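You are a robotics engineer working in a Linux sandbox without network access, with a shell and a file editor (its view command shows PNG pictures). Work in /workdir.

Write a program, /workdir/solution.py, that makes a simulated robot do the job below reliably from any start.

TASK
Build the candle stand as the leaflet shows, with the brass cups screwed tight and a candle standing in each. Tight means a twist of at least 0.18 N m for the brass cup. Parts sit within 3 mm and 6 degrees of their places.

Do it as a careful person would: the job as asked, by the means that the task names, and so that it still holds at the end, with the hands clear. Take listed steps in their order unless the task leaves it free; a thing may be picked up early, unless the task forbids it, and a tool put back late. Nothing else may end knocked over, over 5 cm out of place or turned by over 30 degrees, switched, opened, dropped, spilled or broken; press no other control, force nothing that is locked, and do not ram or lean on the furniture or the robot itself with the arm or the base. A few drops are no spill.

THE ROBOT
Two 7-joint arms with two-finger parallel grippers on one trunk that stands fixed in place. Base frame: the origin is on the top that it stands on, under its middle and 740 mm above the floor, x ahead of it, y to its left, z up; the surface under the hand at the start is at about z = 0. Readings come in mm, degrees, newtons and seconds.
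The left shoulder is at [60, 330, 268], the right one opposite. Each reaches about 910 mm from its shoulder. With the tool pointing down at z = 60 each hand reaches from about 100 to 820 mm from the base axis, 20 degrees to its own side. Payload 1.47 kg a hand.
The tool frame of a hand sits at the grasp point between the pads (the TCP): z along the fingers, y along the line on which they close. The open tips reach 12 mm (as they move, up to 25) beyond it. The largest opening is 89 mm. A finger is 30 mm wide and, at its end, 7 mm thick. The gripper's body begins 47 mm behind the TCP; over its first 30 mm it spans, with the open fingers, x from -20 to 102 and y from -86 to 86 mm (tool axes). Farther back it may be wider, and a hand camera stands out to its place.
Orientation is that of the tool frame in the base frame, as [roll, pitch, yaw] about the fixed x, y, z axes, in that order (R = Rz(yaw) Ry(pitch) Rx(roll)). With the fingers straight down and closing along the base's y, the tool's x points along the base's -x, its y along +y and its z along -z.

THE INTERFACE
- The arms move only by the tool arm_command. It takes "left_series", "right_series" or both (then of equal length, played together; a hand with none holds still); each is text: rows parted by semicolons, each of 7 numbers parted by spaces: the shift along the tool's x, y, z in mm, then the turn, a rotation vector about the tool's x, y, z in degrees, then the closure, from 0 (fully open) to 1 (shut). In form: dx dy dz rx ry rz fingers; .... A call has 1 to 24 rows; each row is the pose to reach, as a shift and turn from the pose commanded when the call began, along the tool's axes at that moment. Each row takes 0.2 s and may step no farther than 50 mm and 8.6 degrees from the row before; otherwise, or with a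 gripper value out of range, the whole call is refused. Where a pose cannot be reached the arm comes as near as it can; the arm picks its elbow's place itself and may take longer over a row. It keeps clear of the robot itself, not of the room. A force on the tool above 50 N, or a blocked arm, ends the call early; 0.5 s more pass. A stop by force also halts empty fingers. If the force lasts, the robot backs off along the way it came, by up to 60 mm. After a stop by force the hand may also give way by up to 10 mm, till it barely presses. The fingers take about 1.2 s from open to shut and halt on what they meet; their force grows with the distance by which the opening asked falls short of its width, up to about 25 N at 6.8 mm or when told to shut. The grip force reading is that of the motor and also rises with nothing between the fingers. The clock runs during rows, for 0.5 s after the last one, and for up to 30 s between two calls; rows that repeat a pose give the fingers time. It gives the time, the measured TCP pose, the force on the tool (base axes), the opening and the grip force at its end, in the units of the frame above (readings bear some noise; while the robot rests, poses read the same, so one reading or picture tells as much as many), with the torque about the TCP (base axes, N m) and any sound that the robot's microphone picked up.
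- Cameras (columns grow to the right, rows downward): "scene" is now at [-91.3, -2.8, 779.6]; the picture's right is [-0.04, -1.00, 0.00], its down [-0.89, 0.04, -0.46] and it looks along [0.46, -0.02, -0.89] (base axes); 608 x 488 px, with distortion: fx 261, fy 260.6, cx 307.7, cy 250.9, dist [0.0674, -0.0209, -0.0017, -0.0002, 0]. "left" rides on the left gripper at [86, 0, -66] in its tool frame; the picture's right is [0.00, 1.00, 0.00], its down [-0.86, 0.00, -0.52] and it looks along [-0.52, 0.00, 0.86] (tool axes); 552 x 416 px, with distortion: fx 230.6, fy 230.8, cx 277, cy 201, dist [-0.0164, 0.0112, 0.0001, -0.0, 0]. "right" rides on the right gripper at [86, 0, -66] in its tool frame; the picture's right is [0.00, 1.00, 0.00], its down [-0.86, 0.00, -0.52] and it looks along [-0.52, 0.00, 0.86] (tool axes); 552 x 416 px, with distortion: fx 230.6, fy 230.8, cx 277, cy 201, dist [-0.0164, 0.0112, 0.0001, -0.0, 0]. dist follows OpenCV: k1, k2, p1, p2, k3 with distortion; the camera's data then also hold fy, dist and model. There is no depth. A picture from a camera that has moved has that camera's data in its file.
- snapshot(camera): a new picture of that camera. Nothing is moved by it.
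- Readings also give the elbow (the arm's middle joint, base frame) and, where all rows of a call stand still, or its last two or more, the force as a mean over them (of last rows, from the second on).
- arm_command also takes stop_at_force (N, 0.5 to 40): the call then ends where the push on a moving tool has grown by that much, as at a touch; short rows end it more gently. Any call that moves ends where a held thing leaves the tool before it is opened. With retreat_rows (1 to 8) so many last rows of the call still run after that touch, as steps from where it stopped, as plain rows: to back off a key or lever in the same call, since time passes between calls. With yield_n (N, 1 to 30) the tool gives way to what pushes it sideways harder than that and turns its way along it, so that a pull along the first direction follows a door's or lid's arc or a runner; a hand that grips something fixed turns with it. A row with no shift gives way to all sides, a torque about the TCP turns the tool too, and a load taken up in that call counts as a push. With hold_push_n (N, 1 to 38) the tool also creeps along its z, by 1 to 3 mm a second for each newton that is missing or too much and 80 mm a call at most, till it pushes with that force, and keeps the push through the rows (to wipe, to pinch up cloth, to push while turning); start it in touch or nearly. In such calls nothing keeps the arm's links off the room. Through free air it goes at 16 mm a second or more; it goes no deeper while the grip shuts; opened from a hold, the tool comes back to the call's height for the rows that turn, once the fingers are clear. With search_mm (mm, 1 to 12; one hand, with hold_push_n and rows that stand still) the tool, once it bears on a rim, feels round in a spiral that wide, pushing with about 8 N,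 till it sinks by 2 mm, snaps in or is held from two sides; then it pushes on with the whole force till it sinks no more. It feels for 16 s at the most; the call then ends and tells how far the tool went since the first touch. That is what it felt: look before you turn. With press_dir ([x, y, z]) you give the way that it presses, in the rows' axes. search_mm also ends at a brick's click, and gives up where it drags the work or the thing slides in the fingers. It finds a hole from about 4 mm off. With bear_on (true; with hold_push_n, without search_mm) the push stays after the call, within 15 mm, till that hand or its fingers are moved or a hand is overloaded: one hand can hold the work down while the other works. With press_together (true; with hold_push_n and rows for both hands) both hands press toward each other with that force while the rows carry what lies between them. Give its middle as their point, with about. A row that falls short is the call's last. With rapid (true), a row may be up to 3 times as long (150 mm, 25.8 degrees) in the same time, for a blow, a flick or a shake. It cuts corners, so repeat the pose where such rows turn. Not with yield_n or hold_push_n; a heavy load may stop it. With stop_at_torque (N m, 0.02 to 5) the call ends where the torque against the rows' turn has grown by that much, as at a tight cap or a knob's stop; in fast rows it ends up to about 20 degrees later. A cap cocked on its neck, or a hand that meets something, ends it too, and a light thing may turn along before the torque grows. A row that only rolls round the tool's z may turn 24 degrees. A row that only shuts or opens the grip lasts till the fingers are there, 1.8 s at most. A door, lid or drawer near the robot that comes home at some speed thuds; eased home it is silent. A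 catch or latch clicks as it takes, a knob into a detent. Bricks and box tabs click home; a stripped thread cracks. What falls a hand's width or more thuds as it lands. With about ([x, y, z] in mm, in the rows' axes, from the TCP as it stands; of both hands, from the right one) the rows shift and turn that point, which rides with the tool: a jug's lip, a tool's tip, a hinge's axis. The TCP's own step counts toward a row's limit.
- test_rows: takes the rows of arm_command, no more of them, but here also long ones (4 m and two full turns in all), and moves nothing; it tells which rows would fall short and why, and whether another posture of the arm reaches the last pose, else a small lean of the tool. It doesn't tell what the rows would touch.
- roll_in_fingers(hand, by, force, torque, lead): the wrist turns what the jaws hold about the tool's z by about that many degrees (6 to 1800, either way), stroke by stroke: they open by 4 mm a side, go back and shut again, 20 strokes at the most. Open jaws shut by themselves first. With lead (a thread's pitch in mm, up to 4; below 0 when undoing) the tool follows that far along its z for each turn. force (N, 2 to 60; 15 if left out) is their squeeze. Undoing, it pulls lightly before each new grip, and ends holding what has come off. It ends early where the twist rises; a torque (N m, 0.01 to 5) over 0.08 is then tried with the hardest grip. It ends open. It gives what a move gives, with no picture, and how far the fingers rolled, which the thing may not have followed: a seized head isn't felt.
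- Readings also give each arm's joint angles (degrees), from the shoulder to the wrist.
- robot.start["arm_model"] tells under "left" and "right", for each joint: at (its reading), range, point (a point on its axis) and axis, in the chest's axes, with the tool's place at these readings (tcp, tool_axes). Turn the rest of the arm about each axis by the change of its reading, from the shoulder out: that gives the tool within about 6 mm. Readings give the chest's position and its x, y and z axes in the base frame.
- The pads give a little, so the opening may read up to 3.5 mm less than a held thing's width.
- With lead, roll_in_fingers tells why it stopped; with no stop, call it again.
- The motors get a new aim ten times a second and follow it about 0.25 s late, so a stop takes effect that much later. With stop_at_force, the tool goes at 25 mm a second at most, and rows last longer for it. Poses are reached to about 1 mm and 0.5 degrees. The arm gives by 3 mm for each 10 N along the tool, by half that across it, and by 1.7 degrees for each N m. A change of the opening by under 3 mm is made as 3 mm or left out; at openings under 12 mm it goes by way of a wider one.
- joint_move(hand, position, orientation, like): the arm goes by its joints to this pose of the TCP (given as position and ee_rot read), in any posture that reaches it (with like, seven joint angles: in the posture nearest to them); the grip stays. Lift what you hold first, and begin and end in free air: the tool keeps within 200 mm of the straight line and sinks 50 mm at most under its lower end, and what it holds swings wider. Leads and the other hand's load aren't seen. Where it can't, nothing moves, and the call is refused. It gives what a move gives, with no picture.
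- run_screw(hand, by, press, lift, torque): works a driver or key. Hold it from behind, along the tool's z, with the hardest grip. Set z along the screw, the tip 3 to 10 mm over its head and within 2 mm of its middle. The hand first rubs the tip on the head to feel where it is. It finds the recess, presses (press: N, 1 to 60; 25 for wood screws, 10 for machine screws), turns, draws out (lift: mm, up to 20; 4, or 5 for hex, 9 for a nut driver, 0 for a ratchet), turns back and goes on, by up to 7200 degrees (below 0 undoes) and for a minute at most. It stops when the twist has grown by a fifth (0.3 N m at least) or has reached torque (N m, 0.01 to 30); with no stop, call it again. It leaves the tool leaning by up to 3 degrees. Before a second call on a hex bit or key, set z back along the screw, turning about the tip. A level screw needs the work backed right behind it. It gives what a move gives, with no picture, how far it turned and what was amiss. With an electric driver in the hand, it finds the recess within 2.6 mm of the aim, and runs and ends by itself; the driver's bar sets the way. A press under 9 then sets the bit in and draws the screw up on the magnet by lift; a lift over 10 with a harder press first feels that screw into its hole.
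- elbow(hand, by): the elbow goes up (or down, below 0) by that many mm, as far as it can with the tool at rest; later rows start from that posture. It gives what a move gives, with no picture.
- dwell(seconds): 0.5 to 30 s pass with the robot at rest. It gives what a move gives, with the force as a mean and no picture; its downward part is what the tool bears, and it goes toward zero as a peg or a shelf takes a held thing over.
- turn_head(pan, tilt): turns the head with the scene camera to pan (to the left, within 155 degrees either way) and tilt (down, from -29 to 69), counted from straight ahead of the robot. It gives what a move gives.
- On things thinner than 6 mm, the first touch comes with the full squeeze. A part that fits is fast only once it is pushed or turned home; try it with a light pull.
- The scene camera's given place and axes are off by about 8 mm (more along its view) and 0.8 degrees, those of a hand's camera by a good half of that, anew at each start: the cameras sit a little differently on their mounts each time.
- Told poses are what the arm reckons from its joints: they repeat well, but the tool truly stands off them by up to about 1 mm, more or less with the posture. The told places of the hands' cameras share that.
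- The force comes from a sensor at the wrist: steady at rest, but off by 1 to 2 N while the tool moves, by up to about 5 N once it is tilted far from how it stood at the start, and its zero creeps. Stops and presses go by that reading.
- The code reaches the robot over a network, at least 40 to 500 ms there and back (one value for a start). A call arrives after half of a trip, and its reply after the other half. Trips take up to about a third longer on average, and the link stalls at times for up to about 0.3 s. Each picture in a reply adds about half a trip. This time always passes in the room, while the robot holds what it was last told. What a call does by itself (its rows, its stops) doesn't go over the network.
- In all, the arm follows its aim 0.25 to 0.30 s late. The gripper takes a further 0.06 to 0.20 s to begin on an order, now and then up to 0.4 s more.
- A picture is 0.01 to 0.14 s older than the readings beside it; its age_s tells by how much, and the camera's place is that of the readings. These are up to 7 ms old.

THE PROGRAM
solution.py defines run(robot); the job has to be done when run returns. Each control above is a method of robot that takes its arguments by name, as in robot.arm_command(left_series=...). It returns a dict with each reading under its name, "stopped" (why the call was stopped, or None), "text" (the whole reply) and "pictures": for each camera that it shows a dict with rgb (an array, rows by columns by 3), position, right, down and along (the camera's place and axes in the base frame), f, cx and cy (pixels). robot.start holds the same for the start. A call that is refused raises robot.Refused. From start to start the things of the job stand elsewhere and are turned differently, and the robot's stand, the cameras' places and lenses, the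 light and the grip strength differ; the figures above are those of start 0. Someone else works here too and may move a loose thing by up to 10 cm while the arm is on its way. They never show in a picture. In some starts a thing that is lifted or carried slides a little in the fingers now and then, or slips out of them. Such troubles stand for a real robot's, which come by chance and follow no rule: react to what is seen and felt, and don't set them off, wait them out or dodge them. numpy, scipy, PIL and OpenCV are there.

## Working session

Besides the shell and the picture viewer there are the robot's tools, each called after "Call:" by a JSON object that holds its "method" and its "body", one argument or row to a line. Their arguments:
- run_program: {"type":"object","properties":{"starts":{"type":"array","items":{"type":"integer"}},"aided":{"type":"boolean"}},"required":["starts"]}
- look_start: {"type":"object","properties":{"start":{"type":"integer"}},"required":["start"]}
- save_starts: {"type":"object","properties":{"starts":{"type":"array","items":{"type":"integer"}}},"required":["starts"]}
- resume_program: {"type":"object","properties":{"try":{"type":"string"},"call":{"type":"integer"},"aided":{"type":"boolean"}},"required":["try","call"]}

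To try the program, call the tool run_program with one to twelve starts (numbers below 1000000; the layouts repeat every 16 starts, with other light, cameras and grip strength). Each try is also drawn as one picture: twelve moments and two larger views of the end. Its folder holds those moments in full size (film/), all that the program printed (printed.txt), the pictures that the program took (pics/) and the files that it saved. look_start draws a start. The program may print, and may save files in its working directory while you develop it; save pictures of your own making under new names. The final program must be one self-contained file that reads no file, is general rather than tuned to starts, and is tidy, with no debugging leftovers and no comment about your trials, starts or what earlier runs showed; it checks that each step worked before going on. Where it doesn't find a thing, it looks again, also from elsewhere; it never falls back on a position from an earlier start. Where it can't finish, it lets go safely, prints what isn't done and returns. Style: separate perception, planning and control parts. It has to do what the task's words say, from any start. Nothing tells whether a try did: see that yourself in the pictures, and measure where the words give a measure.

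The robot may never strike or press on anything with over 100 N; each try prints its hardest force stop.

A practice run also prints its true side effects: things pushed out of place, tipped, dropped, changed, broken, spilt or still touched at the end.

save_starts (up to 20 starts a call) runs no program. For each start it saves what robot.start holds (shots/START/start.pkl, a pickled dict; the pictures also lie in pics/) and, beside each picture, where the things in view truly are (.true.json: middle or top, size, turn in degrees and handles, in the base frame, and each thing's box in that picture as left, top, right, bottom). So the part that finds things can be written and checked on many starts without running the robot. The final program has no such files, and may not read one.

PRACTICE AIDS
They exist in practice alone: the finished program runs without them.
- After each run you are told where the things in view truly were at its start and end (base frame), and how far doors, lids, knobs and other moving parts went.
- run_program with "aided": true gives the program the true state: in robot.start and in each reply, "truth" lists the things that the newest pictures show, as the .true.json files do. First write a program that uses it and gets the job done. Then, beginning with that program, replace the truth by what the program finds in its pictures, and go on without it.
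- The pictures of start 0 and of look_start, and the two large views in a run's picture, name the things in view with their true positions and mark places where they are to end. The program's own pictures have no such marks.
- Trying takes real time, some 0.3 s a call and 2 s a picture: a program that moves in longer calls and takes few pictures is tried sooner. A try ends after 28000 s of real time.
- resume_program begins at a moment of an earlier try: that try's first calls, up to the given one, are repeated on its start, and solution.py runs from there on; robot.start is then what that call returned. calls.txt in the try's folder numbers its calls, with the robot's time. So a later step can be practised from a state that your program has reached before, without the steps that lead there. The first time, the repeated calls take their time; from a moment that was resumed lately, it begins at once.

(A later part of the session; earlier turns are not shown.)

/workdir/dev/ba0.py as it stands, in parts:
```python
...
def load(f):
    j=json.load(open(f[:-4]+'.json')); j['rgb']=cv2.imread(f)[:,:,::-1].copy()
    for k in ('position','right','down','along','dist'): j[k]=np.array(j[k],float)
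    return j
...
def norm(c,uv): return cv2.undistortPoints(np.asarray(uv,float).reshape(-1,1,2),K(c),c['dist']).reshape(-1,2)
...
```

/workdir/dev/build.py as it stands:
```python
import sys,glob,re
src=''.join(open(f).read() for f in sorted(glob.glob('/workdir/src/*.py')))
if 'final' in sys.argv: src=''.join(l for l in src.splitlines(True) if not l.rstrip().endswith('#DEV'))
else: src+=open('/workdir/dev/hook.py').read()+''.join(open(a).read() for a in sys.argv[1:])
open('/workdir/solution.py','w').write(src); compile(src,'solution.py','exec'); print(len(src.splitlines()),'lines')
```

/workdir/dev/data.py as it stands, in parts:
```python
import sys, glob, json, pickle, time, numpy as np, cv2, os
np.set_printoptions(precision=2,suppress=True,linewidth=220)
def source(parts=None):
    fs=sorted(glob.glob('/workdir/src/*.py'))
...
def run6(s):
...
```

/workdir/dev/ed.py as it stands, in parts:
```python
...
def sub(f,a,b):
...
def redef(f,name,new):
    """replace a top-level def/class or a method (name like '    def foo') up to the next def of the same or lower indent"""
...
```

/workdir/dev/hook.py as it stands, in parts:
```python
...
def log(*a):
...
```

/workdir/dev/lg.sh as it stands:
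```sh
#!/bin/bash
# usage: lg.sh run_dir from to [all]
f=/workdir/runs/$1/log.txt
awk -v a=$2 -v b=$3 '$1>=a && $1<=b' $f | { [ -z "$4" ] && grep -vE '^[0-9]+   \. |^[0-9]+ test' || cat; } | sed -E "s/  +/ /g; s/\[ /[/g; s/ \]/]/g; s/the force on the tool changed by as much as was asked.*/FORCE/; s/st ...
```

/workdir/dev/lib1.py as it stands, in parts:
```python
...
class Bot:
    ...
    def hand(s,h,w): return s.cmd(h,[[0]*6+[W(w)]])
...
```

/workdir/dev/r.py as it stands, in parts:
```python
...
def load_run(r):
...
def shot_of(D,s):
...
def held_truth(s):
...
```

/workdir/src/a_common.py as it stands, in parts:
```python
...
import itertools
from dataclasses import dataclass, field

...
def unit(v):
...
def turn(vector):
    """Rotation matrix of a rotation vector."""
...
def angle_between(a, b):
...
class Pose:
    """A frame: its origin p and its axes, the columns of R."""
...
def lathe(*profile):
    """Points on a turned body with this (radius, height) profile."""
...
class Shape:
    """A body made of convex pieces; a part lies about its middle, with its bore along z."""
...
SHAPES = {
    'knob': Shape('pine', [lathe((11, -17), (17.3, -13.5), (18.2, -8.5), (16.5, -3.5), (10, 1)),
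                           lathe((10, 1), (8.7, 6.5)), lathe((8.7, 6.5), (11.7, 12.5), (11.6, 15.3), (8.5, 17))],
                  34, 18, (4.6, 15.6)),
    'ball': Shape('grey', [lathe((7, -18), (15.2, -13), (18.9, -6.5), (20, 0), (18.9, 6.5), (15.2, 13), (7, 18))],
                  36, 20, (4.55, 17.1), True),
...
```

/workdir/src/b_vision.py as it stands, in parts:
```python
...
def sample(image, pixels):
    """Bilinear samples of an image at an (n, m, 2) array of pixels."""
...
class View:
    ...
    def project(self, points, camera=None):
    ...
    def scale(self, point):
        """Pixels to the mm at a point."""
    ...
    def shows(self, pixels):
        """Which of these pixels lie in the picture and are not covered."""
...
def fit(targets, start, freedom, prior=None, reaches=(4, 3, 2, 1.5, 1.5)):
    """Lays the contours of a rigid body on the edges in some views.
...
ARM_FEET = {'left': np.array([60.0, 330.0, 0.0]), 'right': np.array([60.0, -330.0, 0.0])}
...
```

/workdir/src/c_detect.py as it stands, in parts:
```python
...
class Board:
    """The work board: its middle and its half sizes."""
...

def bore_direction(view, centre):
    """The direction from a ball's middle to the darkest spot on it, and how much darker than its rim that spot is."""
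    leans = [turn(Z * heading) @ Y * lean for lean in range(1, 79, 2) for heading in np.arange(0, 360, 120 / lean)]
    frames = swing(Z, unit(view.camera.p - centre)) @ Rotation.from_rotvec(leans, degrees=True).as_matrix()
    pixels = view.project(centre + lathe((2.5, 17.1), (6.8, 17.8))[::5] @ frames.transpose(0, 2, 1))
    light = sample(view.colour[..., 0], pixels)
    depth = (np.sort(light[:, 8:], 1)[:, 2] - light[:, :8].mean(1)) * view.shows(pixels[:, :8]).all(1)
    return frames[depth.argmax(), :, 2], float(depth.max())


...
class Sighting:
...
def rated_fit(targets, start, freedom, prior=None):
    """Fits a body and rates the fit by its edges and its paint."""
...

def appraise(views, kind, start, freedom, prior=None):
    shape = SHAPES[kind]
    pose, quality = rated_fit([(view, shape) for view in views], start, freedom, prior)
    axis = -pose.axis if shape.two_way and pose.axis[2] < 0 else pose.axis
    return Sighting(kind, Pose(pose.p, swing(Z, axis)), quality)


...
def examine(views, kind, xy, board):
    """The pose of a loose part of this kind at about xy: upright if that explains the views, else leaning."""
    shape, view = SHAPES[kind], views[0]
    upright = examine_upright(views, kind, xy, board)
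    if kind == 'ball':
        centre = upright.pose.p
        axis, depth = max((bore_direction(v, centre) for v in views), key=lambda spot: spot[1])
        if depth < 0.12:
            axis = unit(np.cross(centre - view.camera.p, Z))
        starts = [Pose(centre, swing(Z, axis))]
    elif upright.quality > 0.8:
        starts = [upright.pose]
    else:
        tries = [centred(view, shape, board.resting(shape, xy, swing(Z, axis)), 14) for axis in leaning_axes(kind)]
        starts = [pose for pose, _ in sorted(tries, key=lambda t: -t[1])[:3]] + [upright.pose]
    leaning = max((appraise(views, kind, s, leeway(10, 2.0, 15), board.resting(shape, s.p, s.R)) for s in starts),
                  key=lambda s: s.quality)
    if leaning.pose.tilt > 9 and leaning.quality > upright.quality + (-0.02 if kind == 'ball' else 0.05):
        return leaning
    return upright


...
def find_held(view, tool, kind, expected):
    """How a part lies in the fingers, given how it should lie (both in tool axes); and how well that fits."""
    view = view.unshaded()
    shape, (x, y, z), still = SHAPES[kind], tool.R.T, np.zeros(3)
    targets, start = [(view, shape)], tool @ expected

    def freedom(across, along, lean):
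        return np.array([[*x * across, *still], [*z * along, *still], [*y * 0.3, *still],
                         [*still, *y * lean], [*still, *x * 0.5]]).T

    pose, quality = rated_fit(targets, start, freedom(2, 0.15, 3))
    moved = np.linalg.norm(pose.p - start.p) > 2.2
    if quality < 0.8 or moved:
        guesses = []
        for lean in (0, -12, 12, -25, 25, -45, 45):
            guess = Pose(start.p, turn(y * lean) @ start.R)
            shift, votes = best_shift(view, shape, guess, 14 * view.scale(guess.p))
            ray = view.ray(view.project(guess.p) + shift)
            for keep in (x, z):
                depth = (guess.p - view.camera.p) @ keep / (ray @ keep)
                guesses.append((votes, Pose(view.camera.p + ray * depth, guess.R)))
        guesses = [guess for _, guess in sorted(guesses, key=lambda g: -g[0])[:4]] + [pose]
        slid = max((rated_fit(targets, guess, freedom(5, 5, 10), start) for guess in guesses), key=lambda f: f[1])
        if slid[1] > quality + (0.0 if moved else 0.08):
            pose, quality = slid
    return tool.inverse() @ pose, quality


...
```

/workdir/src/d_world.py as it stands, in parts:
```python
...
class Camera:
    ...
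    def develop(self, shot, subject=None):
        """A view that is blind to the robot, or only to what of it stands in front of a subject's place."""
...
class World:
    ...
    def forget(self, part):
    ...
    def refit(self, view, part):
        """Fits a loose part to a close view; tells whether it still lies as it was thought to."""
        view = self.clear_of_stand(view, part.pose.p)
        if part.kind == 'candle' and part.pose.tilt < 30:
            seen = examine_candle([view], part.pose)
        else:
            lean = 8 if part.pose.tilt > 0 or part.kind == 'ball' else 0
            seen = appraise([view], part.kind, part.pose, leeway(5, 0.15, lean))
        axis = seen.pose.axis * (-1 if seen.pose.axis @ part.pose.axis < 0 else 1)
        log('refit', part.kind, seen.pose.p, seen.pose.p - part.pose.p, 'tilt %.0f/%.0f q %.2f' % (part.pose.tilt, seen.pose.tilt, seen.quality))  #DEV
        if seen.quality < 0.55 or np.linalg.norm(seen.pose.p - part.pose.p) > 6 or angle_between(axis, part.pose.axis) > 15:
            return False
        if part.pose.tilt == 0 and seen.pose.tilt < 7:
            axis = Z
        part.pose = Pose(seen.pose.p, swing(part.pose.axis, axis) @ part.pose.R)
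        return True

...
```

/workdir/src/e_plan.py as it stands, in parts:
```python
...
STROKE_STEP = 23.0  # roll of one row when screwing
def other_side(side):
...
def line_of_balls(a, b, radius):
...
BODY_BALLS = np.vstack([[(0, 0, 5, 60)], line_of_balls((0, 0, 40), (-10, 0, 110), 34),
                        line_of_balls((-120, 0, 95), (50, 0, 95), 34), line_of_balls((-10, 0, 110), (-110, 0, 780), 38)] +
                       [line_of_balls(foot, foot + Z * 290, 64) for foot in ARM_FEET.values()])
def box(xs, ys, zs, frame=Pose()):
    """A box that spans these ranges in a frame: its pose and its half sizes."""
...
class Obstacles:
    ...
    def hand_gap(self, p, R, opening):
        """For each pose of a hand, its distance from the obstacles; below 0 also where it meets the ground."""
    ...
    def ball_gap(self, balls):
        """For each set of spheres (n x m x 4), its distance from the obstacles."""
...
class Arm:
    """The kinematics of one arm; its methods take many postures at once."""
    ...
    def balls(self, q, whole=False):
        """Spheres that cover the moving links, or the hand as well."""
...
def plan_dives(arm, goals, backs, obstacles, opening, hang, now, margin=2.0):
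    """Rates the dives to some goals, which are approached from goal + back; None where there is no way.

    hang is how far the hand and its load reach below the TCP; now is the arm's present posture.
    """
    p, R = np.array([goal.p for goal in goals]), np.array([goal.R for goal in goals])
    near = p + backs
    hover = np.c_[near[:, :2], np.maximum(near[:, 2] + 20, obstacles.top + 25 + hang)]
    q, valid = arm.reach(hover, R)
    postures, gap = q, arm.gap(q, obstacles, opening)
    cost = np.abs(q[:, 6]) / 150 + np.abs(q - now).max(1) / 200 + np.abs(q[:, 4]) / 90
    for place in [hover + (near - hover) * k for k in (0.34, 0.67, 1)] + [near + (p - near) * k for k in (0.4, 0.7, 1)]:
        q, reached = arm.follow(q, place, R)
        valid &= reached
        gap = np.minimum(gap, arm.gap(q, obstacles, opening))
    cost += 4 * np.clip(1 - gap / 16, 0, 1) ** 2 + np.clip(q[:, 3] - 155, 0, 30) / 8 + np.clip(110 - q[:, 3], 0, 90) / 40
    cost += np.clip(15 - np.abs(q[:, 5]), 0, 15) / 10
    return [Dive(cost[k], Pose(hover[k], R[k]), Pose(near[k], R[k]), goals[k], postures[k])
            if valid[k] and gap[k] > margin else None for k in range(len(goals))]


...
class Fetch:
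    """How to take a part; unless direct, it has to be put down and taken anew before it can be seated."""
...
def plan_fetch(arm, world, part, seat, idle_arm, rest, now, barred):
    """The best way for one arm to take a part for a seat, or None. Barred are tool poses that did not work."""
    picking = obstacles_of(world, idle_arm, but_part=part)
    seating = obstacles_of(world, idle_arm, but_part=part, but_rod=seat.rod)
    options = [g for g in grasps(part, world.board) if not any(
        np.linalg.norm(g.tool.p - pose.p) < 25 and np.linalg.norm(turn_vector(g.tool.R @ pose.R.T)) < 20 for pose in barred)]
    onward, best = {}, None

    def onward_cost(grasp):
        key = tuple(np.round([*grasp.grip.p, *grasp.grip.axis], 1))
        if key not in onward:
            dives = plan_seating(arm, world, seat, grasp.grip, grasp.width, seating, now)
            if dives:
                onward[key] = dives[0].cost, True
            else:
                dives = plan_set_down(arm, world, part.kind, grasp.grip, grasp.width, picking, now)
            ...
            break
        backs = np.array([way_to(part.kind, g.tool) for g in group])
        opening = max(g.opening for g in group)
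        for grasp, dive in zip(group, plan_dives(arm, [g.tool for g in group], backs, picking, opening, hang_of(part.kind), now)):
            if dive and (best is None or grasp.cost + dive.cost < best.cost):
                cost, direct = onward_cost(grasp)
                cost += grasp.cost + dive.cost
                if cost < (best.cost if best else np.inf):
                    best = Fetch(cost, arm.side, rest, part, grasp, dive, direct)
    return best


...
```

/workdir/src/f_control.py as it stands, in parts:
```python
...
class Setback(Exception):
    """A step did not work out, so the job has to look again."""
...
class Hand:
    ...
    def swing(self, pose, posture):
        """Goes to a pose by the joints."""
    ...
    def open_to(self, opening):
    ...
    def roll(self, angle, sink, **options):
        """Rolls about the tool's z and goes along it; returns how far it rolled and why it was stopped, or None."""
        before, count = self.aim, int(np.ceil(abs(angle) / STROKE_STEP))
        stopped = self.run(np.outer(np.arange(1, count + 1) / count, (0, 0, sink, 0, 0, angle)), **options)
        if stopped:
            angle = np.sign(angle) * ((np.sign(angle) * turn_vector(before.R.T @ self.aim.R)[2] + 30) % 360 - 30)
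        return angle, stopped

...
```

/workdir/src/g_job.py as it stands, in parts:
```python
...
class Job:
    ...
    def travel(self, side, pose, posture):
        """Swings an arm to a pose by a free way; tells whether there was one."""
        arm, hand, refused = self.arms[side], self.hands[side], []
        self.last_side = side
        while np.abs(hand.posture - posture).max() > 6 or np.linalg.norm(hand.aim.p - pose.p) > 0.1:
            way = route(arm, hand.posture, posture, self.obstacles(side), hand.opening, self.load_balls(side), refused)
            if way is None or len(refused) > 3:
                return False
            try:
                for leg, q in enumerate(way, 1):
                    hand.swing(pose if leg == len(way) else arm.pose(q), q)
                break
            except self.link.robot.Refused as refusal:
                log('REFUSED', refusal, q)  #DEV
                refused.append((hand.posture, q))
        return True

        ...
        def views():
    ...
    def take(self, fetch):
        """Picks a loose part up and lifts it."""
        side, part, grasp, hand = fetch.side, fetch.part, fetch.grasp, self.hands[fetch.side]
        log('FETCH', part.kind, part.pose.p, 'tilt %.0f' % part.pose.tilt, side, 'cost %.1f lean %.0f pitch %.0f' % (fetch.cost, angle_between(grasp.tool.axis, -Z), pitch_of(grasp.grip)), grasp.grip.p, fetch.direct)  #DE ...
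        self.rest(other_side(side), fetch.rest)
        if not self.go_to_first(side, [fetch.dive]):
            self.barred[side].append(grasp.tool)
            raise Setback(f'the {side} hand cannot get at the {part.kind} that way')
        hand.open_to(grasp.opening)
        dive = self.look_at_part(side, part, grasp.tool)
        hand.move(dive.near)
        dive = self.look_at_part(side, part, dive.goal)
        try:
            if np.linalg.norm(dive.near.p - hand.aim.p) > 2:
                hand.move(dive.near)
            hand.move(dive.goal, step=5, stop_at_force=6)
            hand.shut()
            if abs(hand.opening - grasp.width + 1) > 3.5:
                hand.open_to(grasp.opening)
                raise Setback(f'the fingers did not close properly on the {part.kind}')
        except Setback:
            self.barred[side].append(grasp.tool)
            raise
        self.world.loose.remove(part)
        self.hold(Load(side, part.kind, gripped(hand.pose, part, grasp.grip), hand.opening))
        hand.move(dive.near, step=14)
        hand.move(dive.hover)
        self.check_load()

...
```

```bash
cd /workdir/dev; python3 - <<'E'
from ed import *
redef('c','def bore_direction','''
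BORE_LEANS = np.array([turn(Z * heading) @ turn(Y * lean) for lean in range(1, 79, 2) for heading in np.arange(0, 360, 120 / lean)])


def bore_direction(view, centre):
    """The direction from a ball's middle to the darkest spot on it, and how much darker than its rim that spot is."""
    frames = swing(Z, unit(view.camera.p - centre)) @ BORE_LEANS
    pixels = view.project(centre + lathe((2.5, 17.1), (6.8, 17.8))[::5] @ frames.transpose(0, 2, 1))
    light = sample(view.colour[..., 0], pixels)
    depth = (np.sort(light[:, 8:], 1)[:, 2] - light[:, :8].mean(1)) * view.shows(pixels[:, :8]).all(1)
    return frames[depth.argmax(), :, 2], float(depth.max())


def facing_bore(views, pose):
    """A ball's pose, turned if its bore is not where the views should show it; and whether they show it at all."""
    way, depth = max((bore_direction(view, pose.p) for view in views), key=lambda spot: spot[1])
    if depth < 0.25:
        way, toward = pose.axis, unit(views[0].camera.p - pose.p)
        plain = abs(toward @ way) > max(0.37, 0.45 / views[0].scale(pose.p))
        if plain and views[0].shows(views[0].project(pose.p + way * np.sign(toward @ way) * 17)):
            way = unit(np.cross(toward, np.cross(way, toward)))
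    way = way * np.sign(way @ pose.axis + 1e-6)
    return Pose(pose.p, swing(pose.axis, way) @ pose.R) if angle_between(way, pose.axis) > 10 else pose, depth >= 0.25
''')
redef('c','def appraise','''
def fit_part(views, kind, start, freedom, prior=None):
    """Fits a part and rates the fit. A ball's outline tells little of its axis, so that is taken from its bore."""
    shape, prior = SHAPES[kind], prior or start
    if kind == 'ball' and freedom[3:].any():
        shifts, outline = freedom * np.repeat([[1], [0]], 3, axis=0), Shape(shape.paint, shape.pieces)
        start, shown = facing_bore(views, fit([(view, outline) for view in views], start, shifts, prior)[0])
        freedom, prior = freedom if shown else shifts, Pose(prior.p, start.R)
    return rated_fit([(view, shape) for view in views], start, freedom, prior)


def appraise(views, kind, start, freedom, prior=None):
    pose, quality = fit_part(views, kind, start, freedom, prior)
    axis = -pose.axis if SHAPES[kind].two_way and pose.axis[2] < 0 else pose.axis
    return Sighting(kind, Pose(pose.p, swing(Z, axis)), quality)
''')
sub('c','''    if kind == 'ball':
        centre = upright.pose.p
        axis, depth = max((bore_direction(v, centre) for v in views), key=lambda spot: spot[1])
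        if depth < 0.12:
            axis = unit(np.cross(centre - view.camera.p, Z))
        starts = [Pose(centre, swing(Z, axis))]
    elif upright.quality > 0.8:
''','''    if kind == 'ball' or upright.quality > 0.8:
''')
sub('c','''    targets, start = [(view, shape)], tool @ expected
''','''    start, roll = tool @ expected, 2 if kind == 'ball' else 0.5
''')
sub('c','[*still, *x * 0.5]]).T','[*still, *x * roll]]).T')
sub('c','rated_fit(targets, start, freedom(2, 0.15, 3))','fit_part([view], kind, start, freedom(2, 0.15, 3))')
sub('c','for lean in (0, -12, 12, -25, 25, -45, 45):',"for lean in (0,) if kind == 'ball' else (0, -12, 12, -25, 25, -45, 45):")
sub('c','rated_fit(targets, guess, freedom(5, 5, 10), start)','fit_part([view], kind, guess, freedom(5, 5, 10), start)')
E
cat > h8.py <<'E'
from r import *
import r
r.VERB=False
E=[]
for run in sorted(glob.glob('/workdir/runs/%s_start*'%sys.argv[1])):
    D=load_run(run.split('/')[-1]); out=[]; prev=None
    for s in D['shots']:
        if s['load'] and s['load'][0]==sys.argv[2]:
            t=held_truth(s); tool=Pose(*s['tool']); kind,p,R=s['load']
            if not t: continue
            g=prev or Pose(p,R)
            v=D['cam'][s['side']].develop(shot_of(D,s),tool.p)
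            f,q=find_held(v,tool,kind,g); prev=f
            d=f.p-t[0]; E.append([*d,(tool@f).tilt-t[1]])
            out.append('%d T%d/%.0f q%.2f %.1f,%.1f,%.1f'%(s['n'],t[1],(tool@f).tilt,q,*d))
        else: prev=None
    if len(sys.argv)>3: print(run[-7:],' | '.join(out))
print(np.mean(E,0).round(2),np.std(E,0).round(2),np.abs(E).max(0).round(1))
E
python3 h8.py 010 ball v;  python3 h8.py 010 disc; python3 h8.py 010 knob; python3 h8.py 010 cup
```

```text
_start0 35 T0/1 q0.83 -0.1,0.6,1.0 | 36 T1/1 q0.89 -0.1,0.8,0.3 | 37 T1/0 q0.87 0.3,0.9,-0.1 | 41 T0/1 q0.87 0.4,1.1,0.9 | 42 T1/1 q0.89 -0.3,0.6,0.0 | 43 T0/1 q0.89 -0.1,0.8,0.0 | 53 T1/1 q0.89 0.7,0.8,0.2 | 54 T1/1 q0.89 0.7,1.0,0.5 | 55 T1/0 q0.91 0.5,1.3,0.4
_start1 39 T0/1 q0.81 -0.3,0.5,3.2 | 40 T0/1 q0.72 -1.2,1.0,2.9 | 41 T1/1 q0.74 -0.2,0.6,3.1 | 46 T0/1 q0.90 0.1,-0.4,-0.6 | 47 T1/1 q0.92 0.9,0.4,-0.4 | 48 T1/1 q0.91 0.8,-0.2,0.0 | 58 T0/0 q0.84 -0.4,0.3,-0.2 | 59 T0/1 q0.97 -0.1,0.1,-0.4 | 60 T0/0 q0.95 0.4,-0.0,0.1
_start2 35 T0/1 q0.80 1.4,-0.8,0.4 | 36 T1/0 q0.78 0.5,-0.1,-0.5 | 37 T1/0 q0.71 1.4,-0.7,0.2 | 41 T2/2 q0.69 1.6,0.5,0.0 | 42 T2/3 q0.82 3.1,0.1,-1.2 | 43 T2/1 q0.79 3.0,-0.6,-1.7 | 128 T0/0 q0.77 1.1,-0.6,-0.7 | 129 T0/0 q0.76 0.9,-0.7,-0.8 | 132 T20/22 q0.80 1.0,-0.1,-0.6 | 133 T20/10 q0.79 2.9,-0.3,-2.5
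_start3 37 T0/0 q0.74 0.0,1.1,0.3 | 38 T0/1 q0.82 1.1,0.5,-0.3 | 39 T1/2 q0.79 0.8,0.6,0.1 | 43 T0/1 q0.88 0.2,0.8,-0.2 | 44 T0/1 q0.81 0.2,-0.0,-0.3 | 45 T1/1 q0.78 0.4,0.3,0.6 | 55 T0/2 q0.77 0.1,0.3,0.1 | 56 T1/0 q0.87 -0.3,1.0,-0.4 | 57 T1/1 q0.93 -0.5,0.8,-0.1
_start4 38 T1/1 q0.79 0.4,-0.1,0.2 | 39 T1/1 q0.79 0.1,-0.0,0.5 | 40 T1/1 q0.77 -0.1,-0.4,0.4 | 44 T0/2 q0.75 -0.1,-0.7,0.5 | 45 T13/12 q0.88 -1.1,-0.9,1.2 | 46 T11/12 q0.88 -1.0,-0.3,1.3 | 47 T11/12 q0.89 -0.4,-1.3,0.8 | 48 T12/11 q0.83 -1.4,-0.8,1.2 | 51 T1/1 q0.72 0.3,0.0,-0.1 | 52 T14/15 q0.83 0.1,-1.2,0.1 | 53 T9/10 q0.80 -0.2,-0.8,0.3 | 54 T9/9 q0.80 0.4,-0.9,0.8 | 55 T8/8 q0.70 -0.5,-0.2,0.2 | 58 T0/1 q0.81 -0.5,-0.7,1.0 | 59 T1/3 q0.72 -1.0,-0.1,1.1 | 60 T1/1 q0.76 -0.4,-0.2,1.3 | 70 T1/1 q0.87 -0.1,-0.8,0.4 | 71 T1/1 q0.87 -0.3,-0.4,1.3 | 72 T1/1 q0.80 0.2,-0.1,0.8
_start5 37 T0/0 q0.82 0.7,0.8,1.9 | 38 T0/1 q0.74 1.0,0.4,0.9 | 39 T0/1 q0.90 1.3,1.0,0.7 | 43 T1/3 q0.82 1.0,0.5,0.8 | 44 T2/0 q0.87 1.1,1.0,0.2 | 45 T2/3 q0.94 1.4,0.8,1.1 | 55 T1/2 q0.72 2.2,0.5,0.6 | 56 T1/1 q0.81 1.2,0.9,0.2 | 57 T3/3 q0.80 1.9,1.3,0.4
_start6 40 T6/5 q0.80 0.9,0.6,0.5 | 41 T6/6 q0.78 0.7,0.9,0.4 | 42 T15/15 q0.82 0.5,0.9,0.4 | 43 T33/34 q0.84 0.4,0.8,0.3 | 44 T14/14 q0.83 0.3,0.6,0.7 | 47 T0/1 q0.76 1.6,0.3,0.1 | 48 T0/1 q0.85 1.1,0.2,0.2 | 49 T1/1 q0.84 1.0,0.3,0.1 | 53 T0/1 q0.99 1.0,0.5,0.8 | 54 T1/1 q0.95 1.2,1.2,0.0 | 55 T1/0 q0.98 0.6,0.3,0.5 | 65 T0/2 q0.84 1.1,0.4,-0.3 | 66 T2/1 q0.74 1.1,0.4,-0.1 | 67 T1/2 q0.83 -0.6,0.3,2.7 | 68 T3/1 q0.84 -0.3,0.3,1.6 | 69 T6/3 q0.79 -0.1,0.8,1.9
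_start7 
[0.46 0.23 0.41 0.12] [0.89 0.64 0.91 1.41] [3.1 1.3 3.2 9.9]
[ 1.34  0.22  0.28 -0.13] [0.67 0.49 0.96 1.  ] [2.9 1.5 2.1 2.8]
[ 0.6   0.23  0.08 -0.31] [0.65 0.53 0.82 0.96] [2.2 1.4 2.2 3.1]
[ 0.19  0.49 -0.03  0.31] [0.68 0.47 0.41 0.31] [1.6 1.3 1.  0.7]
```

```bash
cd /workdir; cat > dev/eng.py <<'E'
import sys,glob,re,collections,numpy as np
st=collections.defaultdict(list)
for f in sorted(g for a in sys.argv[1:] for g in glob.glob('/workdir/runs/%s_start*/log.txt'%a)):
    kind=None; c=0; tries=0
    for l in open(f):
        w=l.split()
        if len(w)<2: continue
        if w[1]=='FETCH': kind=w[2]; c=0; tries=0
        if w[1]=='caught': c+=1
        if w[1]=='engage':
            st[kind].append((c, float(w[2])>=3.5)); c=0
for k,v in st.items():
    n=collections.Counter(('%d'%c if ok else 'fail') for c,ok in v); print(k,len(v),dict(n))
E
python3 dev/eng.py 010; grep -h "lower:" runs/010_start*/log.txt | awk '{print $4,$6,$7}' | sort | uniq -c | awk '$2>1.5' | sort -k2 -n | head -40; W=200 dev/lg.sh 010_start1 195 256
```

```text
knob 22 {'1': 7, '0': 15}
ball 31 {'1': 6, '0': 13, 'fail': 11, '2': 1}
disc 12 {'0': 10, '2': 1, '1': 1}
cup 5 {'1': 4, '0': 1}
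      1 14.8 28.5 True
      1 26.7 44.5 True
      1 29.0 64.5 True
      1 29.6 62.0 True
      1 30.9 44.5 True
      1 31.0 44.5 True
      1 43.8 64.5 True
      1 49.9 64.5 True
      1 50.0 63.0 True
      1 50.3 64.0 True
      1 51.2 64.0 True
      1 51.6 66.0 True
      1 52.1 66.0 True
      1 52.4 64.5 True
      1 52.6 66.0 True
      1 55.5 66.0 True
      1 56.8 69.0 True
      1 103.8 118.4 True
198 pic 35 l base[180, 16, 83] y-95 T0 ball[269, -93, 27] y18 T0
198 refit ball [268.3 -93.4 26.6] [-0.2 -0.8 -0.] tilt 0/0 q 1.00
200 pic 36 l base[180, 16, 83] y-95 T0 ball[269, -105, 27] y18 T0
200 refit ball [268.8 -93.6 26.5] [0.5 -0.2 -0.1] tilt 0/2 q 0.87
207 SETBACK the fingers did not close properly on the ball
209 FETCH ball [430.6 -127.6 26.] tilt 0 left cost 0.6 lean 0 pitch 0 [0. 0. 9.7] True
214 pic 37 l base[180, 16, 83] y-95 T0 ball[431, -128, 27] y12 T0
214 refit ball [430.4 -128.6 26.] [-0.2 -1. -0.] tilt 0/1 q 1.00
214 noticed ball [272.4 -160.8 26.9] tilt 0 q 0.96
216 pic 38 l base[180, 16, 83] y-95 T0 ball[431, -128, 27] y12 T0
216 refit ball [430.5 -128.6 25.9] [0.1 0. -0.1] tilt 0/1 q 0.81
226 pic 39 l base[180, 16, 83] y-95 T0 knob[171, -84, 54] y-8 T0 ball[169, -84, 221] y-23 T0
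226 held ball [0.3 0.6 12.3] [-0.5 0.6 2.7] pitch 0.1/0.3 q 0.80 at [168.4 -83.9 218.] w 39.6 39.6
226 track [0.2 -0.5 0.] [0. -0. 0.] sup 0.90 0.87 rod [170. -85.1 37.]
228 pic 40 l base[180, 16, 83] y-95 T0 knob[171, -84, 54] y-8 T0 ball[171, -85, 162] y-23 T0
228 held ball [-0.5 0.7 12.2] [-0.7 0.1 -0.1] pitch 0.3/0.8 q 0.74 at [169.8 -84.1 159.2] w 39.6 39.6
228 track [-0. 0. 0.] [0. 0. 0.] sup 0.81 0.83 rod [169.8 -85.1 37.]
232 caught at 3.2
235 engage 5.0
235 pic 41 l base[180, 16, 83] y-95 T0 knob[171, -84, 54] y-8 T0 ball[171, -85, 132] y-23 T1
235 held ball [-0.1 0.4 12.2] [0.4 -0.3 -0.] pitch 0.8/0.5 q 0.74 at [170.3 -84.9 129.] w 39.6 39.6
235 track [0.5 -0.4 0.] [0.1 0. 0.] sup 0.71 0.82 rod [170.4 -85.5 37.]
235 off [0.5 0.1]
237 lower: rest 26.7 of 44.5 True
241 lower: rest -0.4 of 44.5 False
243 pic 42 l base[180, 16, 83] y-95 T0 knob[171, -85, 54] y-8 T0 ball[171, -84, 89] y-22 T0
243 track [0. -0.4 0.] [0. 0. 0.] sup 0.83 0.96 rod [170.5 -85.8 37.]
243 rod-check ball on the outer rod q 0.85 h -0.5
243 best q 0.85 -0.5398614475325586
243 SEATED ball on the outer rod -0.5
244 FETCH ball [268.8 -93.6 26.5] tilt 0 right cost 1.8 lean 0 pitch 0 [0. 0. 9.7] True
252 pic 43 r base[180, 16, 83] y-95 T0
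252 refit ball [269.2 -93.5 26.5] [0.3 0.1 -0.] tilt 0/0 q 0.00
252 SETBACK the ball is not where it was
252 FETCH ball [272.4 -160.8 26.9] tilt 0 right cost 2.0 lean 0 pitch 0 [0. 0. 9.7] True
255 pic 44 r base[180, 16, 83] y-95 T0 ball[271, -160, 27] y24 T0
255 refit ball [271.3 -160.2 26.9] [-1.2 0.6 -0.] tilt 0/1 q 1.00
```

```bash
cd /workdir/dev; cat > s1.py <<'E'
from r import *
import re
start=pickle.load(open('/workdir/shots/0/start.pkl','rb'))
arms={s:Arm(s,start) for s in ('left','right')}
rows=[]
for f in sorted(glob.glob('/workdir/runs/010_start*/log.txt')):
    q={s:np.array(start[s+'_joint angles']) for s in arms}; side=None; w=88
    for l in open(f):
        m=re.match(r'\d+ +\. \d+ (\w+) (\w) .* w ([\d.]+) .* q \[([^\]]*)\]',l)
        if m:
            side={'l':'left','r':'right'}[m[2]]; q[side]=np.array(m[4].split(),float); w=float(m[3]); rows.append((1,side,q[side],q[other_side(side)],w,m[1]))
        if ' FETCH ' in l: fs='left' if ' left ' in l else 'right'
        m=re.search(r'REFUSED.*\[([^\]]*)\]',l)
        if m: rows.append((0,fs,np.array(m[1].split(),float),q[other_side(fs)],88,''))
far=Board(Pose(),np.full(2,2000.)); boxes=[box((5000,6000),(0,1),(0,1))]
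out=[]
for ok,side,qa,qb,w,c in rows:
    a=arms[side]; b=arms[other_side(side)]
    sets=[BODY_BALLS[:-12], line_of_balls(ARM_FEET[b.side],ARM_FEET[b.side]+Z*290,64), line_of_balls(ARM_FEET[a.side],ARM_FEET[a.side]+Z*290,64), b.balls(qb[None],whole=True)[0]]
    p,R,_,_=a.frames(qa[None]); g=[]
    for S in sets:
        o=Obstacles(S,boxes,far,0); g+=[o.hand_gap(p+Z*0,R,w)[0],o.ball_gap(a.balls(qa[None]))[0]]
    out.append((ok,side[0],p[0].round(),qa.round(),np.round(g).astype(int)))
seen=set()
for o in out:
    key=(o[0],tuple(o[2]//15),o[3][6]//60)
    if (not o[0] or (o[4][o[4]!=-1].min()<75 and o[4][[0,1,2,3,6,7]].min()<70)) and key not in seen and o[2][2]>100: seen.add(key); print(*o)
E
python3 s1.py | sort | cut -c1-150
```

```text
0 l [  95. -185.  223.] [ 86.   9.  -0. 107.   0.  64. 106.] [4808   63   16   75 4808   69 4808   45]
0 l [  98. -238.  231.] [ 82.   7.   0. 114.  20.  42. 129.] [4822   81   21   87 4822   69 4822   90]
0 l [ 109. -198.  230.] [ 85.  12.   0. 102.   0.  66. 105.] [4795   72   18   73 4795   69 4795   41]
0 l [ 119. -132.  230.] [ 83.  -1.  -0. 117.  -0.  63.  -7.] [4805   79   33  127 4805   69 4805  101]
0 l [ 126. -198.  230.] [ 83.  12.  -0. 102.   0.  66. 103.] [4778   82   27   78 4778   69 4778   47]
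0 l [ 142. -198.  229.] [ 81.  12.  -0. 101.   0.  66.   6.] [4783   93   28   84 4783   69 4783   56]
0 l [ 143. -198.  229.] [  81.   12.   -0.  101.    0.   66. -144.] [4797   93    6   84 4797   69 4797   56]
0 l [ 143. -198.  230.] [ 81.  12.  -0. 101.   0.  66. -84.] [4812   93   21   84 4812   69 4812   55]
0 l [ 143. -199.  230.] [ 81.  12.   0. 101.   0.  66.  66.] [4761   93    7   84 4761   69 4761   55]
0 l [ 143. -199.  230.] [ 81.  12.  -0. 101.   0.  66. 126.] [4776   93   34   84 4776   69 4776   55]
0 l [ 154. -179.  229.] [ 80.   9.  -0. 106.   0.  65.  20.] [4776  100   37  102 4776   69 4776   76]
0 l [ 154. -192.  226.] [ 80.  12.   0. 103.   0.  66. 100.] [4749   99   48   91 4749   69 4749   68]
0 l [ 187. -138.  215.] [ 75.   4.  -0. 115.   0.  62. -65.] [4760  122 4760  141 4760   69 4760  130]
0 l [ 187. -173.  215.] [ 76.  10.   0. 107.   0.  63. -64.] [4761  119   28  115 4761   69 4761  104]
0 l [ 213. -199.  231.] [  74.   15.   -0.   97.    0.   67. -106.] [4743  131   55  123 4743   69 4743   99]
0 r [ 76. 170. 232.] [  88.    6.    0.  110.   -0.   65. -132.] [4868   53   28   90 4868   69 4868   51]
0 r [ 84. 177. 230.] [ 87.   7.  -0. 108.   0.  65.  67.] [4820   58    5   84 4820   69 4820   48]
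0 r [112. 180. 230.] [  84.    8.    0.  107.   -0.   65. -126.] [4843   75    8   87 4843   69 4843   58]
0 r [113. 180. 230.] [ 84.   8.   0. 107.  -0.  65.  24.] [4816   75   34   87 4816   69 4816   58]
0 r [113. 180. 230.] [ 84.   8.   0. 107.  -0.  65. -66.] [4841   75   18   87 4841   69 4841   58]
0 r [113. 180. 230.] [ 84.   8.  -0. 107.  -0.  65.  84.] [4790   75   12   87 4790   69 4790   58]
0 r [113. 180. 310.] [ 84.   7.  -0.  96.  -0.  78. -56.] [4841   83   42  143 4841   69   32   41]
0 r [121. 158. 257.] [ 83.   3.   0. 108.  -0.  68. -57.] [4828   86   27  122 4828   69 4828   71]
0 r [130. 175. 231.] [  82.    8.    0.  107.   -0.   65. -138.] [4815   86   21   96 4815   69 4815   68]
0 r [141. 209. 230.] [76. 20.  0. 90. 13. 78. 57.] [4742  120    8   90 4742   70 4742   82]
0 r [144. 209. 229.] [81. 15. -0. 98.  0. 67. 81.] [4760   95   16   77 4760   69 4760   47]
0 r [144. 210. 230.] [  81.   15.    0.   98.    0.   67. -159.] [4787   95    5   78 4787   69 4787   48]
0 r [144. 210. 230.] [ 81.  15.   0.  98.   0.  67. 141.] [4789   95   27   78 4789   69 4789   48]
0 r [144. 210. 230.] [ 81.  15.  -0.  98.   0.  67. -99.] [4812   95   16   78 4812   69 4812   48]
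0 r [144. 210. 230.] [81. 15. -0. 98.  0. 67.  6.] [4782   95   22   78 4782   69 4782   47]
0 r [144. 210. 231.] [ 81.  15.   0.  98.   0.  67. 101.] [4760   95   29   77 4760   70 4760   46]
0 r [147. 194. 230.] [ 80.  12.  -0. 102.   0.  66. 100.] [4756   96   43   89 4756   69 4756   61]
0 r [161. 203. 229.] [79. 14. -0. 99.  0. 67. 99.] [4743  104   42   89 4743   69 4743   61]
0 r [162. 209. 230.] [79. 15.  0. 98.  0. 67. 59.] [4744  104   11   86 4744   70 4744   58]
0 r [168. 212. 230.] [79. 16.  0. 97.  0. 68. 19.] [4763  106   12   88 4763   70 4763   60]
0 r [180. 137. 240.] [ 76.   2.  -0. 113.  -0.  65. -64.] [4768  120 4768  149 4768   69 4768  119]
0 r [183. 180. 230.] [ 76.  10.   0. 104.  -0.  66.  16.] [4747  118   47  116 4747   69 4747   91]
0 r [191. 158. 257.] [ 75.   6.   0. 105.  -0.  69. -65.] [4759  126   46  150 4759   69 4759  105]
0 r [194. 198. 232.] [  76.   14.   -0.   98.    0.   67. -104.] [4762  122   49  112 4762   69 4762   86]
0 r [214. 210. 229.] [  74.   18.   -0.   94.    0.   68. -106.] [4743  129   44  116 4743   70 4743   93]
1 l [ 144. -195.  229.] [74. 15.  1. 98. 15. 72. 70.] [4739  126   41  107 4739   69 4739  103]
1 l [ 147. -197.  233.] [ 75.   9.   0. 107.  17.  61.  97.] [4742  124   62  122 4742   69 4742  120]
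1 l [ 150. -196.  233.] [ 72.   9.   3. 107.  16.  61.  98.] [4740  126   63  123 4740   69 4740  121]
1 l [ 160. -187.  224.] [ 79.  11.   0. 104.   0.  65.  59.] [4744  103   38   97 4744   69 4744   75]
1 l [ 161. -188.  230.] [ 77.  11.   2. 103.   0.  66.  58.] [4744  106   38  100 4744   69 4744   73]
1 l [ 186. -177.  232.] [ 73.  10.   3. 104.   0.  66.  16.] [4755  123   64  122 4755   69 4755   96]
1 l [ 188. -173.  214.] [ 74.  10.   2. 107.  -1.  63. -24.] [4748  119   38  115 4748   69 4748  104]
1 l [ 188. -173.  215.] [  70.   10.    6.  107.   -1.   63. -144.] [4763  123   66  117 4763   69 4763  106]
1 l [ 196. -345.  230.] [77. 41.  2. 60.  0. 72. 92.] [4715   89   14   68 4715   74 4715   41]
1 l [ 205. -231.  232.] [ 77.  20.   2.  91. -10.  68.  86.] [4713  108   46   83 4713   70 4713   45]
1 l [ 206. -346.  232.] [77. 42.  1. 58.  0. 73. 92.] [4706   89   24   75 4706   75 4706   46]
1 l [ 244. -315.  234.] [73. 46.  2. 49. -1. 85.  0.] [4702   98   48  111 4702   76 4702   81]
1 l [ 245. -315.  234.] [74. 46.  0. 49.  0. 85. -1.] [4695   96   43  111 4695   76 4695   80]
1 l [ 245. -316.  228.] [74. 46.  0. 50.  0. 84. -1.] [4698   96   47  108 4698   76 4698   82]
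1 l [ 249. -290.  231.] [73. 38.  0. 63.  0. 79. -2.] [4694  110   57  116 4694   74 4694   92]
1 l [-22. 105. 229.] [ 110.  -48.    0.  155.    0.   74. -160.] [   9   21 4963  344 4963   77 4963  313]
1 l [-24. 101. 230.] [ 110.  -48.    0.  155.    0.   73. -160.] [   6   20 4959  343 4959   77 4959  313]
1 l [112. 120. 245.] [  76.  -54.    0.  155.    0.   80. -103.] [  67  119 4842  358   85   79 4842  333]
1 l [130.  14. 186.] [ 78. -27.   2. 150.  -4.  56.   5.] [  48   77 4810  245 4810   71 4810  240]
1 l [130.  19. 211.] [ 78. -29.   2. 147.  -4.  62.   5.] [  34   81 4794  253 4794   72 4794  238]
1 l [134.  21. 127.] [ 76. -21.   3. 156.  -5.  45.   6.] [  22   73 4803  242 4803   70 4803  255]
1 l [135.  17. 128.] [ 76. -21.   3. 156.  -5.  44.   6.] [  31   73 4813  241 4813   70 4813  254]
1 l [139.  16. 146.] [ 77. -22.  -1. 153.  -1.  49.  -1.] [  48   93 4806  244 4806   71 4806  254]
1 l [170. -83. 101.] [ 71.   4.   4. 135.   0.  42.  -6.] [  69   99 4758  156 4758   69 4758  194]
1 l [175.  15. 134.] [ 72. -18.  -2. 152.  -1.  46.   5.] [  63  118 4766  252 4766   70 4766  270]
1 l [177.  14. 119.] [ 68. -15.   2. 152.   0.  44.   4.] [  46  114 4756  248 4756   70 4756  271]
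1 l [180.  15. 116.] [ 66. -16.   3. 154.   2.  41. -12.] [  48  118 4754  257 4754   70 4754  281]
1 l [189.  27. 124.] [ 67. -18.   2. 154.  -5.  44. -11.] [  57  120 4748  260 4748   70 4748  276]
1 l [192. -88. 222.] [ 76.  -5.   8. 126. -28.  63. -76.] [4787   60 4787  143 4787   69 4787  116]
1 l [193. -94. 229.] [ 76.  -5.   8. 125. -28.  63. -76.] [4787   61 4787  143 4787   69 4787  113]
1 r [102.  42. 225.] [ 66.   0.  13. 116.   7.  86.  17.] [  58  101 4821  147 4821   69 4821  122]
1 r [148. 169. 231.] [  80.    7.    0.  108.    0.   65. -100.] [4808   97   42  107 4808   69 4808   80]
1 r [155. 178. 228.] [ 83.   9.  -4. 106.   1.  65.  59.] [4748   99   42  103 4748   69 4748   79]
1 r [162. 204. 231.] [74. 14.  6. 99. -2. 67. 60.] [4744  108   26   89 4744   69 4744   60]
1 r [168. 180. 226.] [ 78.  10.   0. 105.   0.  65.  58.] [4736  109   35  106 4736   69 4736   84]
1 r [173. 212. 232.] [74. 16.  5. 96. -2. 68. 58.] [4734  113   28   91 4734   70 4734   61]
1 r [175. 195. 227.] [ 73.  13.   5. 101.  -1.  66.  59.] [4729  116   43  101 4729   69 4729   77]
1 r [176. 211. 308.] [76. 15.  2. 85.  0. 80. 58.] [4734  119   45  147 4734   70   72   52]
1 r [177.  12. 121.] [ 68. -11.   3. 148.   1.  43.   0.] [  52  109 4757  227 4757   69 4757  252]
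1 r [179.  10. 155.] [ 69. -21.   2. 153.   0.  40.   1.] [  68  114 4756  251 4756   70 4756  270]
1 r [179. 211. 232.] [  75.   16.    3.   96.   -1.   68. -142.] [4775  115   30   96 4775   70 4775   67]
1 r [180.  14. 157.] [ 69. -21.   2. 153.   0.  39.   1.] [  66  114 4751  250 4751   70 4751  270]
1 r [186. 178. 232.] [  74.   10.    2.  104.    0.   66. -143.] [4759  122   48  121 4759   69 4759   96]
1 r [186. 178. 232.] [ 73.  10.   3. 104.   0.  66. -23.] [4738  123   37  122 4738   69 4738   96]
1 r [190. 208. 222.] [ 79.  17.  -3.  96.   1.  68. -24.] [4747  114   28   97 4747   70 4747   78]
1 r [191. 159. 257.] [ 68.   6.   7. 105.   0.  69.  16.] [4740  129   69  150 4740   69 4740  107]
1 r [191. 198. 236.] [76. 14.  0. 98.  0. 68. 16.] [4750  121   49  113 4750   69 4750   82]
1 r [192. 316. 227.] [78. 43.  1. 55. -1. 83. 76.] [4717   83   12   65 4717   75 4717   37]
1 r [195. 197. 236.] [  73.   14.    3.   98.   -1.   68. -144.] [4758  125   51  115 4758   69 4758   84]
1 r [196.  44. 226.] [ 78. -16.   4. 137. -28.  59.  95.] [4744   64 4744  195 4744   70 4744  173]
1 r [198.  49. 235.] [ 78. -17.   4. 137. -29.  58.  95.] [4744   64 4744  198 4744   70 4744  176]
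1 r [198. 319. 232.] [74. 44.  9. 53. -8. 84. 80.] [4714   91   17   69 4714   75 4714   34]
1 r [212. 180. 228.] [ 75.  12.  -2. 102.   1.  66.  52.] [4692  133   69  133 4692   69 4692  112]
1 r [212. 359. 223.] [76. 47.  3. 51. -2. 75.  3.] [4731   84   13   73 4731   76 4731   53]
1 r [213. 363. 231.] [76. 47.  3. 50. -2. 75.  3.] [4735   84   19   78 4735   76 4735   50]
1 r [215. 211. 227.] [ 74.  18.   0.  94.   0.  68. -66.] [4742  129   23  116 4742   70 4742   94]
1 r [215. 212. 237.] [74. 17.  0. 94.  0. 68. 54.] [4691  130   66  121 4691   70 4691   92]
1 r [215. 268. 224.] [74. 31.  2. 75. -1. 75.  0.] [4725  117   29   90 4725   72 4725   70]
1 r [221. 359. 225.] [76. 48.  2. 49. -2. 76.  2.] [4728   84   28   80 4728   77 4728   58]
1 r [226. 266. 224.] [73. 31.  2. 75. -1. 75.  0.] [4720  120   46   99 4720   72 4720   80]
1 r [227. 214. 231.] [  71.   19.    2.   92.    0.   69. -147.] [4727  139   66  126 4727   70 4727  103]
1 r [227. 270. 236.] [73. 30.  2. 75. -1. 74.  0.] [4714  122   39  106 4714   72 4714   75]
1 r [234. 255. 229.] [71. 28.  3. 79. -1. 73. -1.] [4708  130   55  113 4708   72 4708   91]
1 r [235. 211. 231.] [ 74.  19.  -2.  92.   0.  69. -68.] [4723  136   38  130 4723   70 4723  106]
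1 r [244. 252. 235.] [71. 28.  2. 78. -1. 74. -2.] [4697  131   62  123 4697   72 4697   96]
1 r [296. 307. 235.] [68. 50.  4. 42. -3. 88. -5.] [4650  115 4650  156 4650   77 4650   57]
1 r [307. 304. 229.] [68. 50.  2. 43. -2. 87. -5.] [4636  117 4636  162 4636   77 4636   52]
1 r [354. 236. 230.] [ 62.  35.   1.  68.  -1.  77. -12.] [4573  153 4573  218 4573   73 4573   68]
1 r [356. 240. 237.] [ 62.  35.   1.  67.  -1.  77. -12.] [4584  153 4584  221 4584   73 4584   66]
```

```bash
cd /workdir; grep -H refit runs/010_start*/log.txt | sed -E 's/runs.010_//; s/.log.txt//; s/  +/ /g' | awk '$NF<0.72' ; W=200 dev/lg.sh 010_start3 60 78;  W=200 dev/lg.sh 010_start6 78 86
```

```text
start0:104 refit knob [162.2 -63.9 16.9] [-0. -0.8 -0. ] tilt 0/0 q 0.60
start1:252 refit ball [269.2 -93.5 26.5] [ 0.3 0.1 -0. ] tilt 0/0 q 0.00
start2:263 refit ball [ 95.7 -242.8 17.8] [-0.1 -0.2 0. ] tilt 0/4 q 0.54
start2:322 refit ball [ 96. -242.9 17.7] [ 0.3 -0.1 0. ] tilt 0/2 q 0.52
start2:381 refit ball [ 95.8 -242.9 17.7] [ 0.1 -0. 0. ] tilt 0/3 q 0.54
start2:439 refit ball [ 96. -242.3 17.8] [ 0.2 0.1 -0. ] tilt 0/4 q 0.51
start2:494 refit ball [ 96.1 -242.5 17.7] [ 0.3 -0. -0. ] tilt 0/2 q 0.46
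start2:552 refit ball [ 95.9 -242.3 17.9] [-0.1 0.5 0. ] tilt 0/1 q 0.63
start3:75 refit knob [348.7 184.9 25.9] [-0.5 -2. 0. ] tilt 0/0 q 0.00
start4:73 refit knob [481.1 144.1 26.1] [-1.6 1.2 0. ] tilt 0/0 q 0.00
start4:84 refit knob [473. 27.7 25.9] [ 0.2 -0.2 0. ] tilt 0/0 q 0.65
start4:162 refit knob [195. -91.7 20.5] [-0.5 -0.2 -0. ] tilt 27/31 q 0.67
start6:84 refit knob [473.5 67.3 25.9] [1.4 2.9 0. ] tilt 0/0 q 0.02
start6:124 refit knob [494.2 80.6 25.9] [ 4. 2.4 -0. ] tilt 0/0 q 0.00
73 pic 15 r base[305, -105, 83] y-7 T0 knob[349, 187, 26] y-61 T0
73 refit knob [349.2 186.9 25.9] [1.1 0.1 -0.] tilt 0/0 q 0.99
75 pic 16 r base[305, -105, 83] y-7 T0
75 refit knob [348.7 184.9 25.9] [-0.5 -2. 0.] tilt 0/0 q 0.00
75 noticed knob [309.6 131.7 26.1] tilt 0 q 0.95
75 SETBACK the knob is not where it was
77 FETCH knob [309.6 131.7 26.1] tilt 0 right cost 1.0 lean 0 pitch 0 [0. 0. 9.6] True
78 pic 16 l base[228, 23, 83] y91 T0
78 track [0.7 -0.3 0.] [-0.1 -0.1 0.] sup 0.89 0.87 rod [229. 23.1 37.]
78 FETCH knob [473. 64.5 25.9] tilt 0 left cost 0.9 lean 0 pitch 0 [0. 0. 9.6] True
82 pic 17 l base[228, 23, 83] y91 T0 knob[472, 65, 26] y88 T0
82 refit knob [472.1 64.4 25.9] [-0.9 -0.1 -0.] tilt 0/0 q 0.99
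84 pic 18 l base[228, 23, 83] y91 T0 knob[493, 80, 26] y89 T1
84 refit knob [473.5 67.3 25.9] [1.4 2.9 0.] tilt 0/0 q 0.02
84 noticed knob [490.2 78.3 25.9] tilt 0 q 0.87
84 SETBACK the knob is not where it was
86 FETCH knob [421. 270.3 26.1] tilt 0 left cost 1.0 lean 0 pitch 0 [0. 0. 9.6] True
```

```bash
cd /workdir/dev; python3 - <<'E'
from ed import *
sub('f',"before, count = self.aim, int(np.ceil(abs(angle) / STROKE_STEP))","before, count = self.aim, max(1, int(np.ceil(abs(angle) / STROKE_STEP)))")
sub('d',"seen.quality < 0.55 or","seen.quality < 0.38 or")
sub('e',"""    cost += np.clip(15 - np.abs(q[:, 5]), 0, 15) / 10
""","""    cost += np.clip(15 - np.abs(q[:, 5]), 0, 15) / 10
    cost += np.clip(260 - np.linalg.norm((p - ARM_FEET[other_side(arm.side)])[:, :2], axis=1), 0, 150) / 15
""")
sub('e',"""    onward, best = {}, None
""","""    doubt = 3 * sum(np.linalg.norm(pose.p - part.pose.p) < 50 for pose in barred)
    onward, best = {}, None
""")
sub('e',"""                    best = Fetch(cost, arm.side, rest, part, grasp, dive, direct)
    return best
""","""                    best = Fetch(cost, arm.side, rest, part, grasp, dive, direct)
    return best and replace(best, cost=best.cost + doubt)
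""")
sub('a','from dataclasses import dataclass, field','from dataclasses import dataclass, field, replace')
sub('g',"if way is None or len(refused) > 3:","if way is None or len(refused) > 2:")
sub('g',"""                hand.open_to(grasp.opening)
                raise Setback(f'the fingers did not close properly on the {part.kind}')
        except Setback:
            self.barred[side].append(grasp.tool)
            raise
""","""                hand.open_to(grasp.opening)
                raise Setback(f'the fingers did not close properly on the {part.kind}')
        except Setback:
            self.barred[side].append(grasp.tool)
            self.world.forget(part)
            raise
""")
E
cd ..; python3 dev/build.py
```

```text
2283 lines
```

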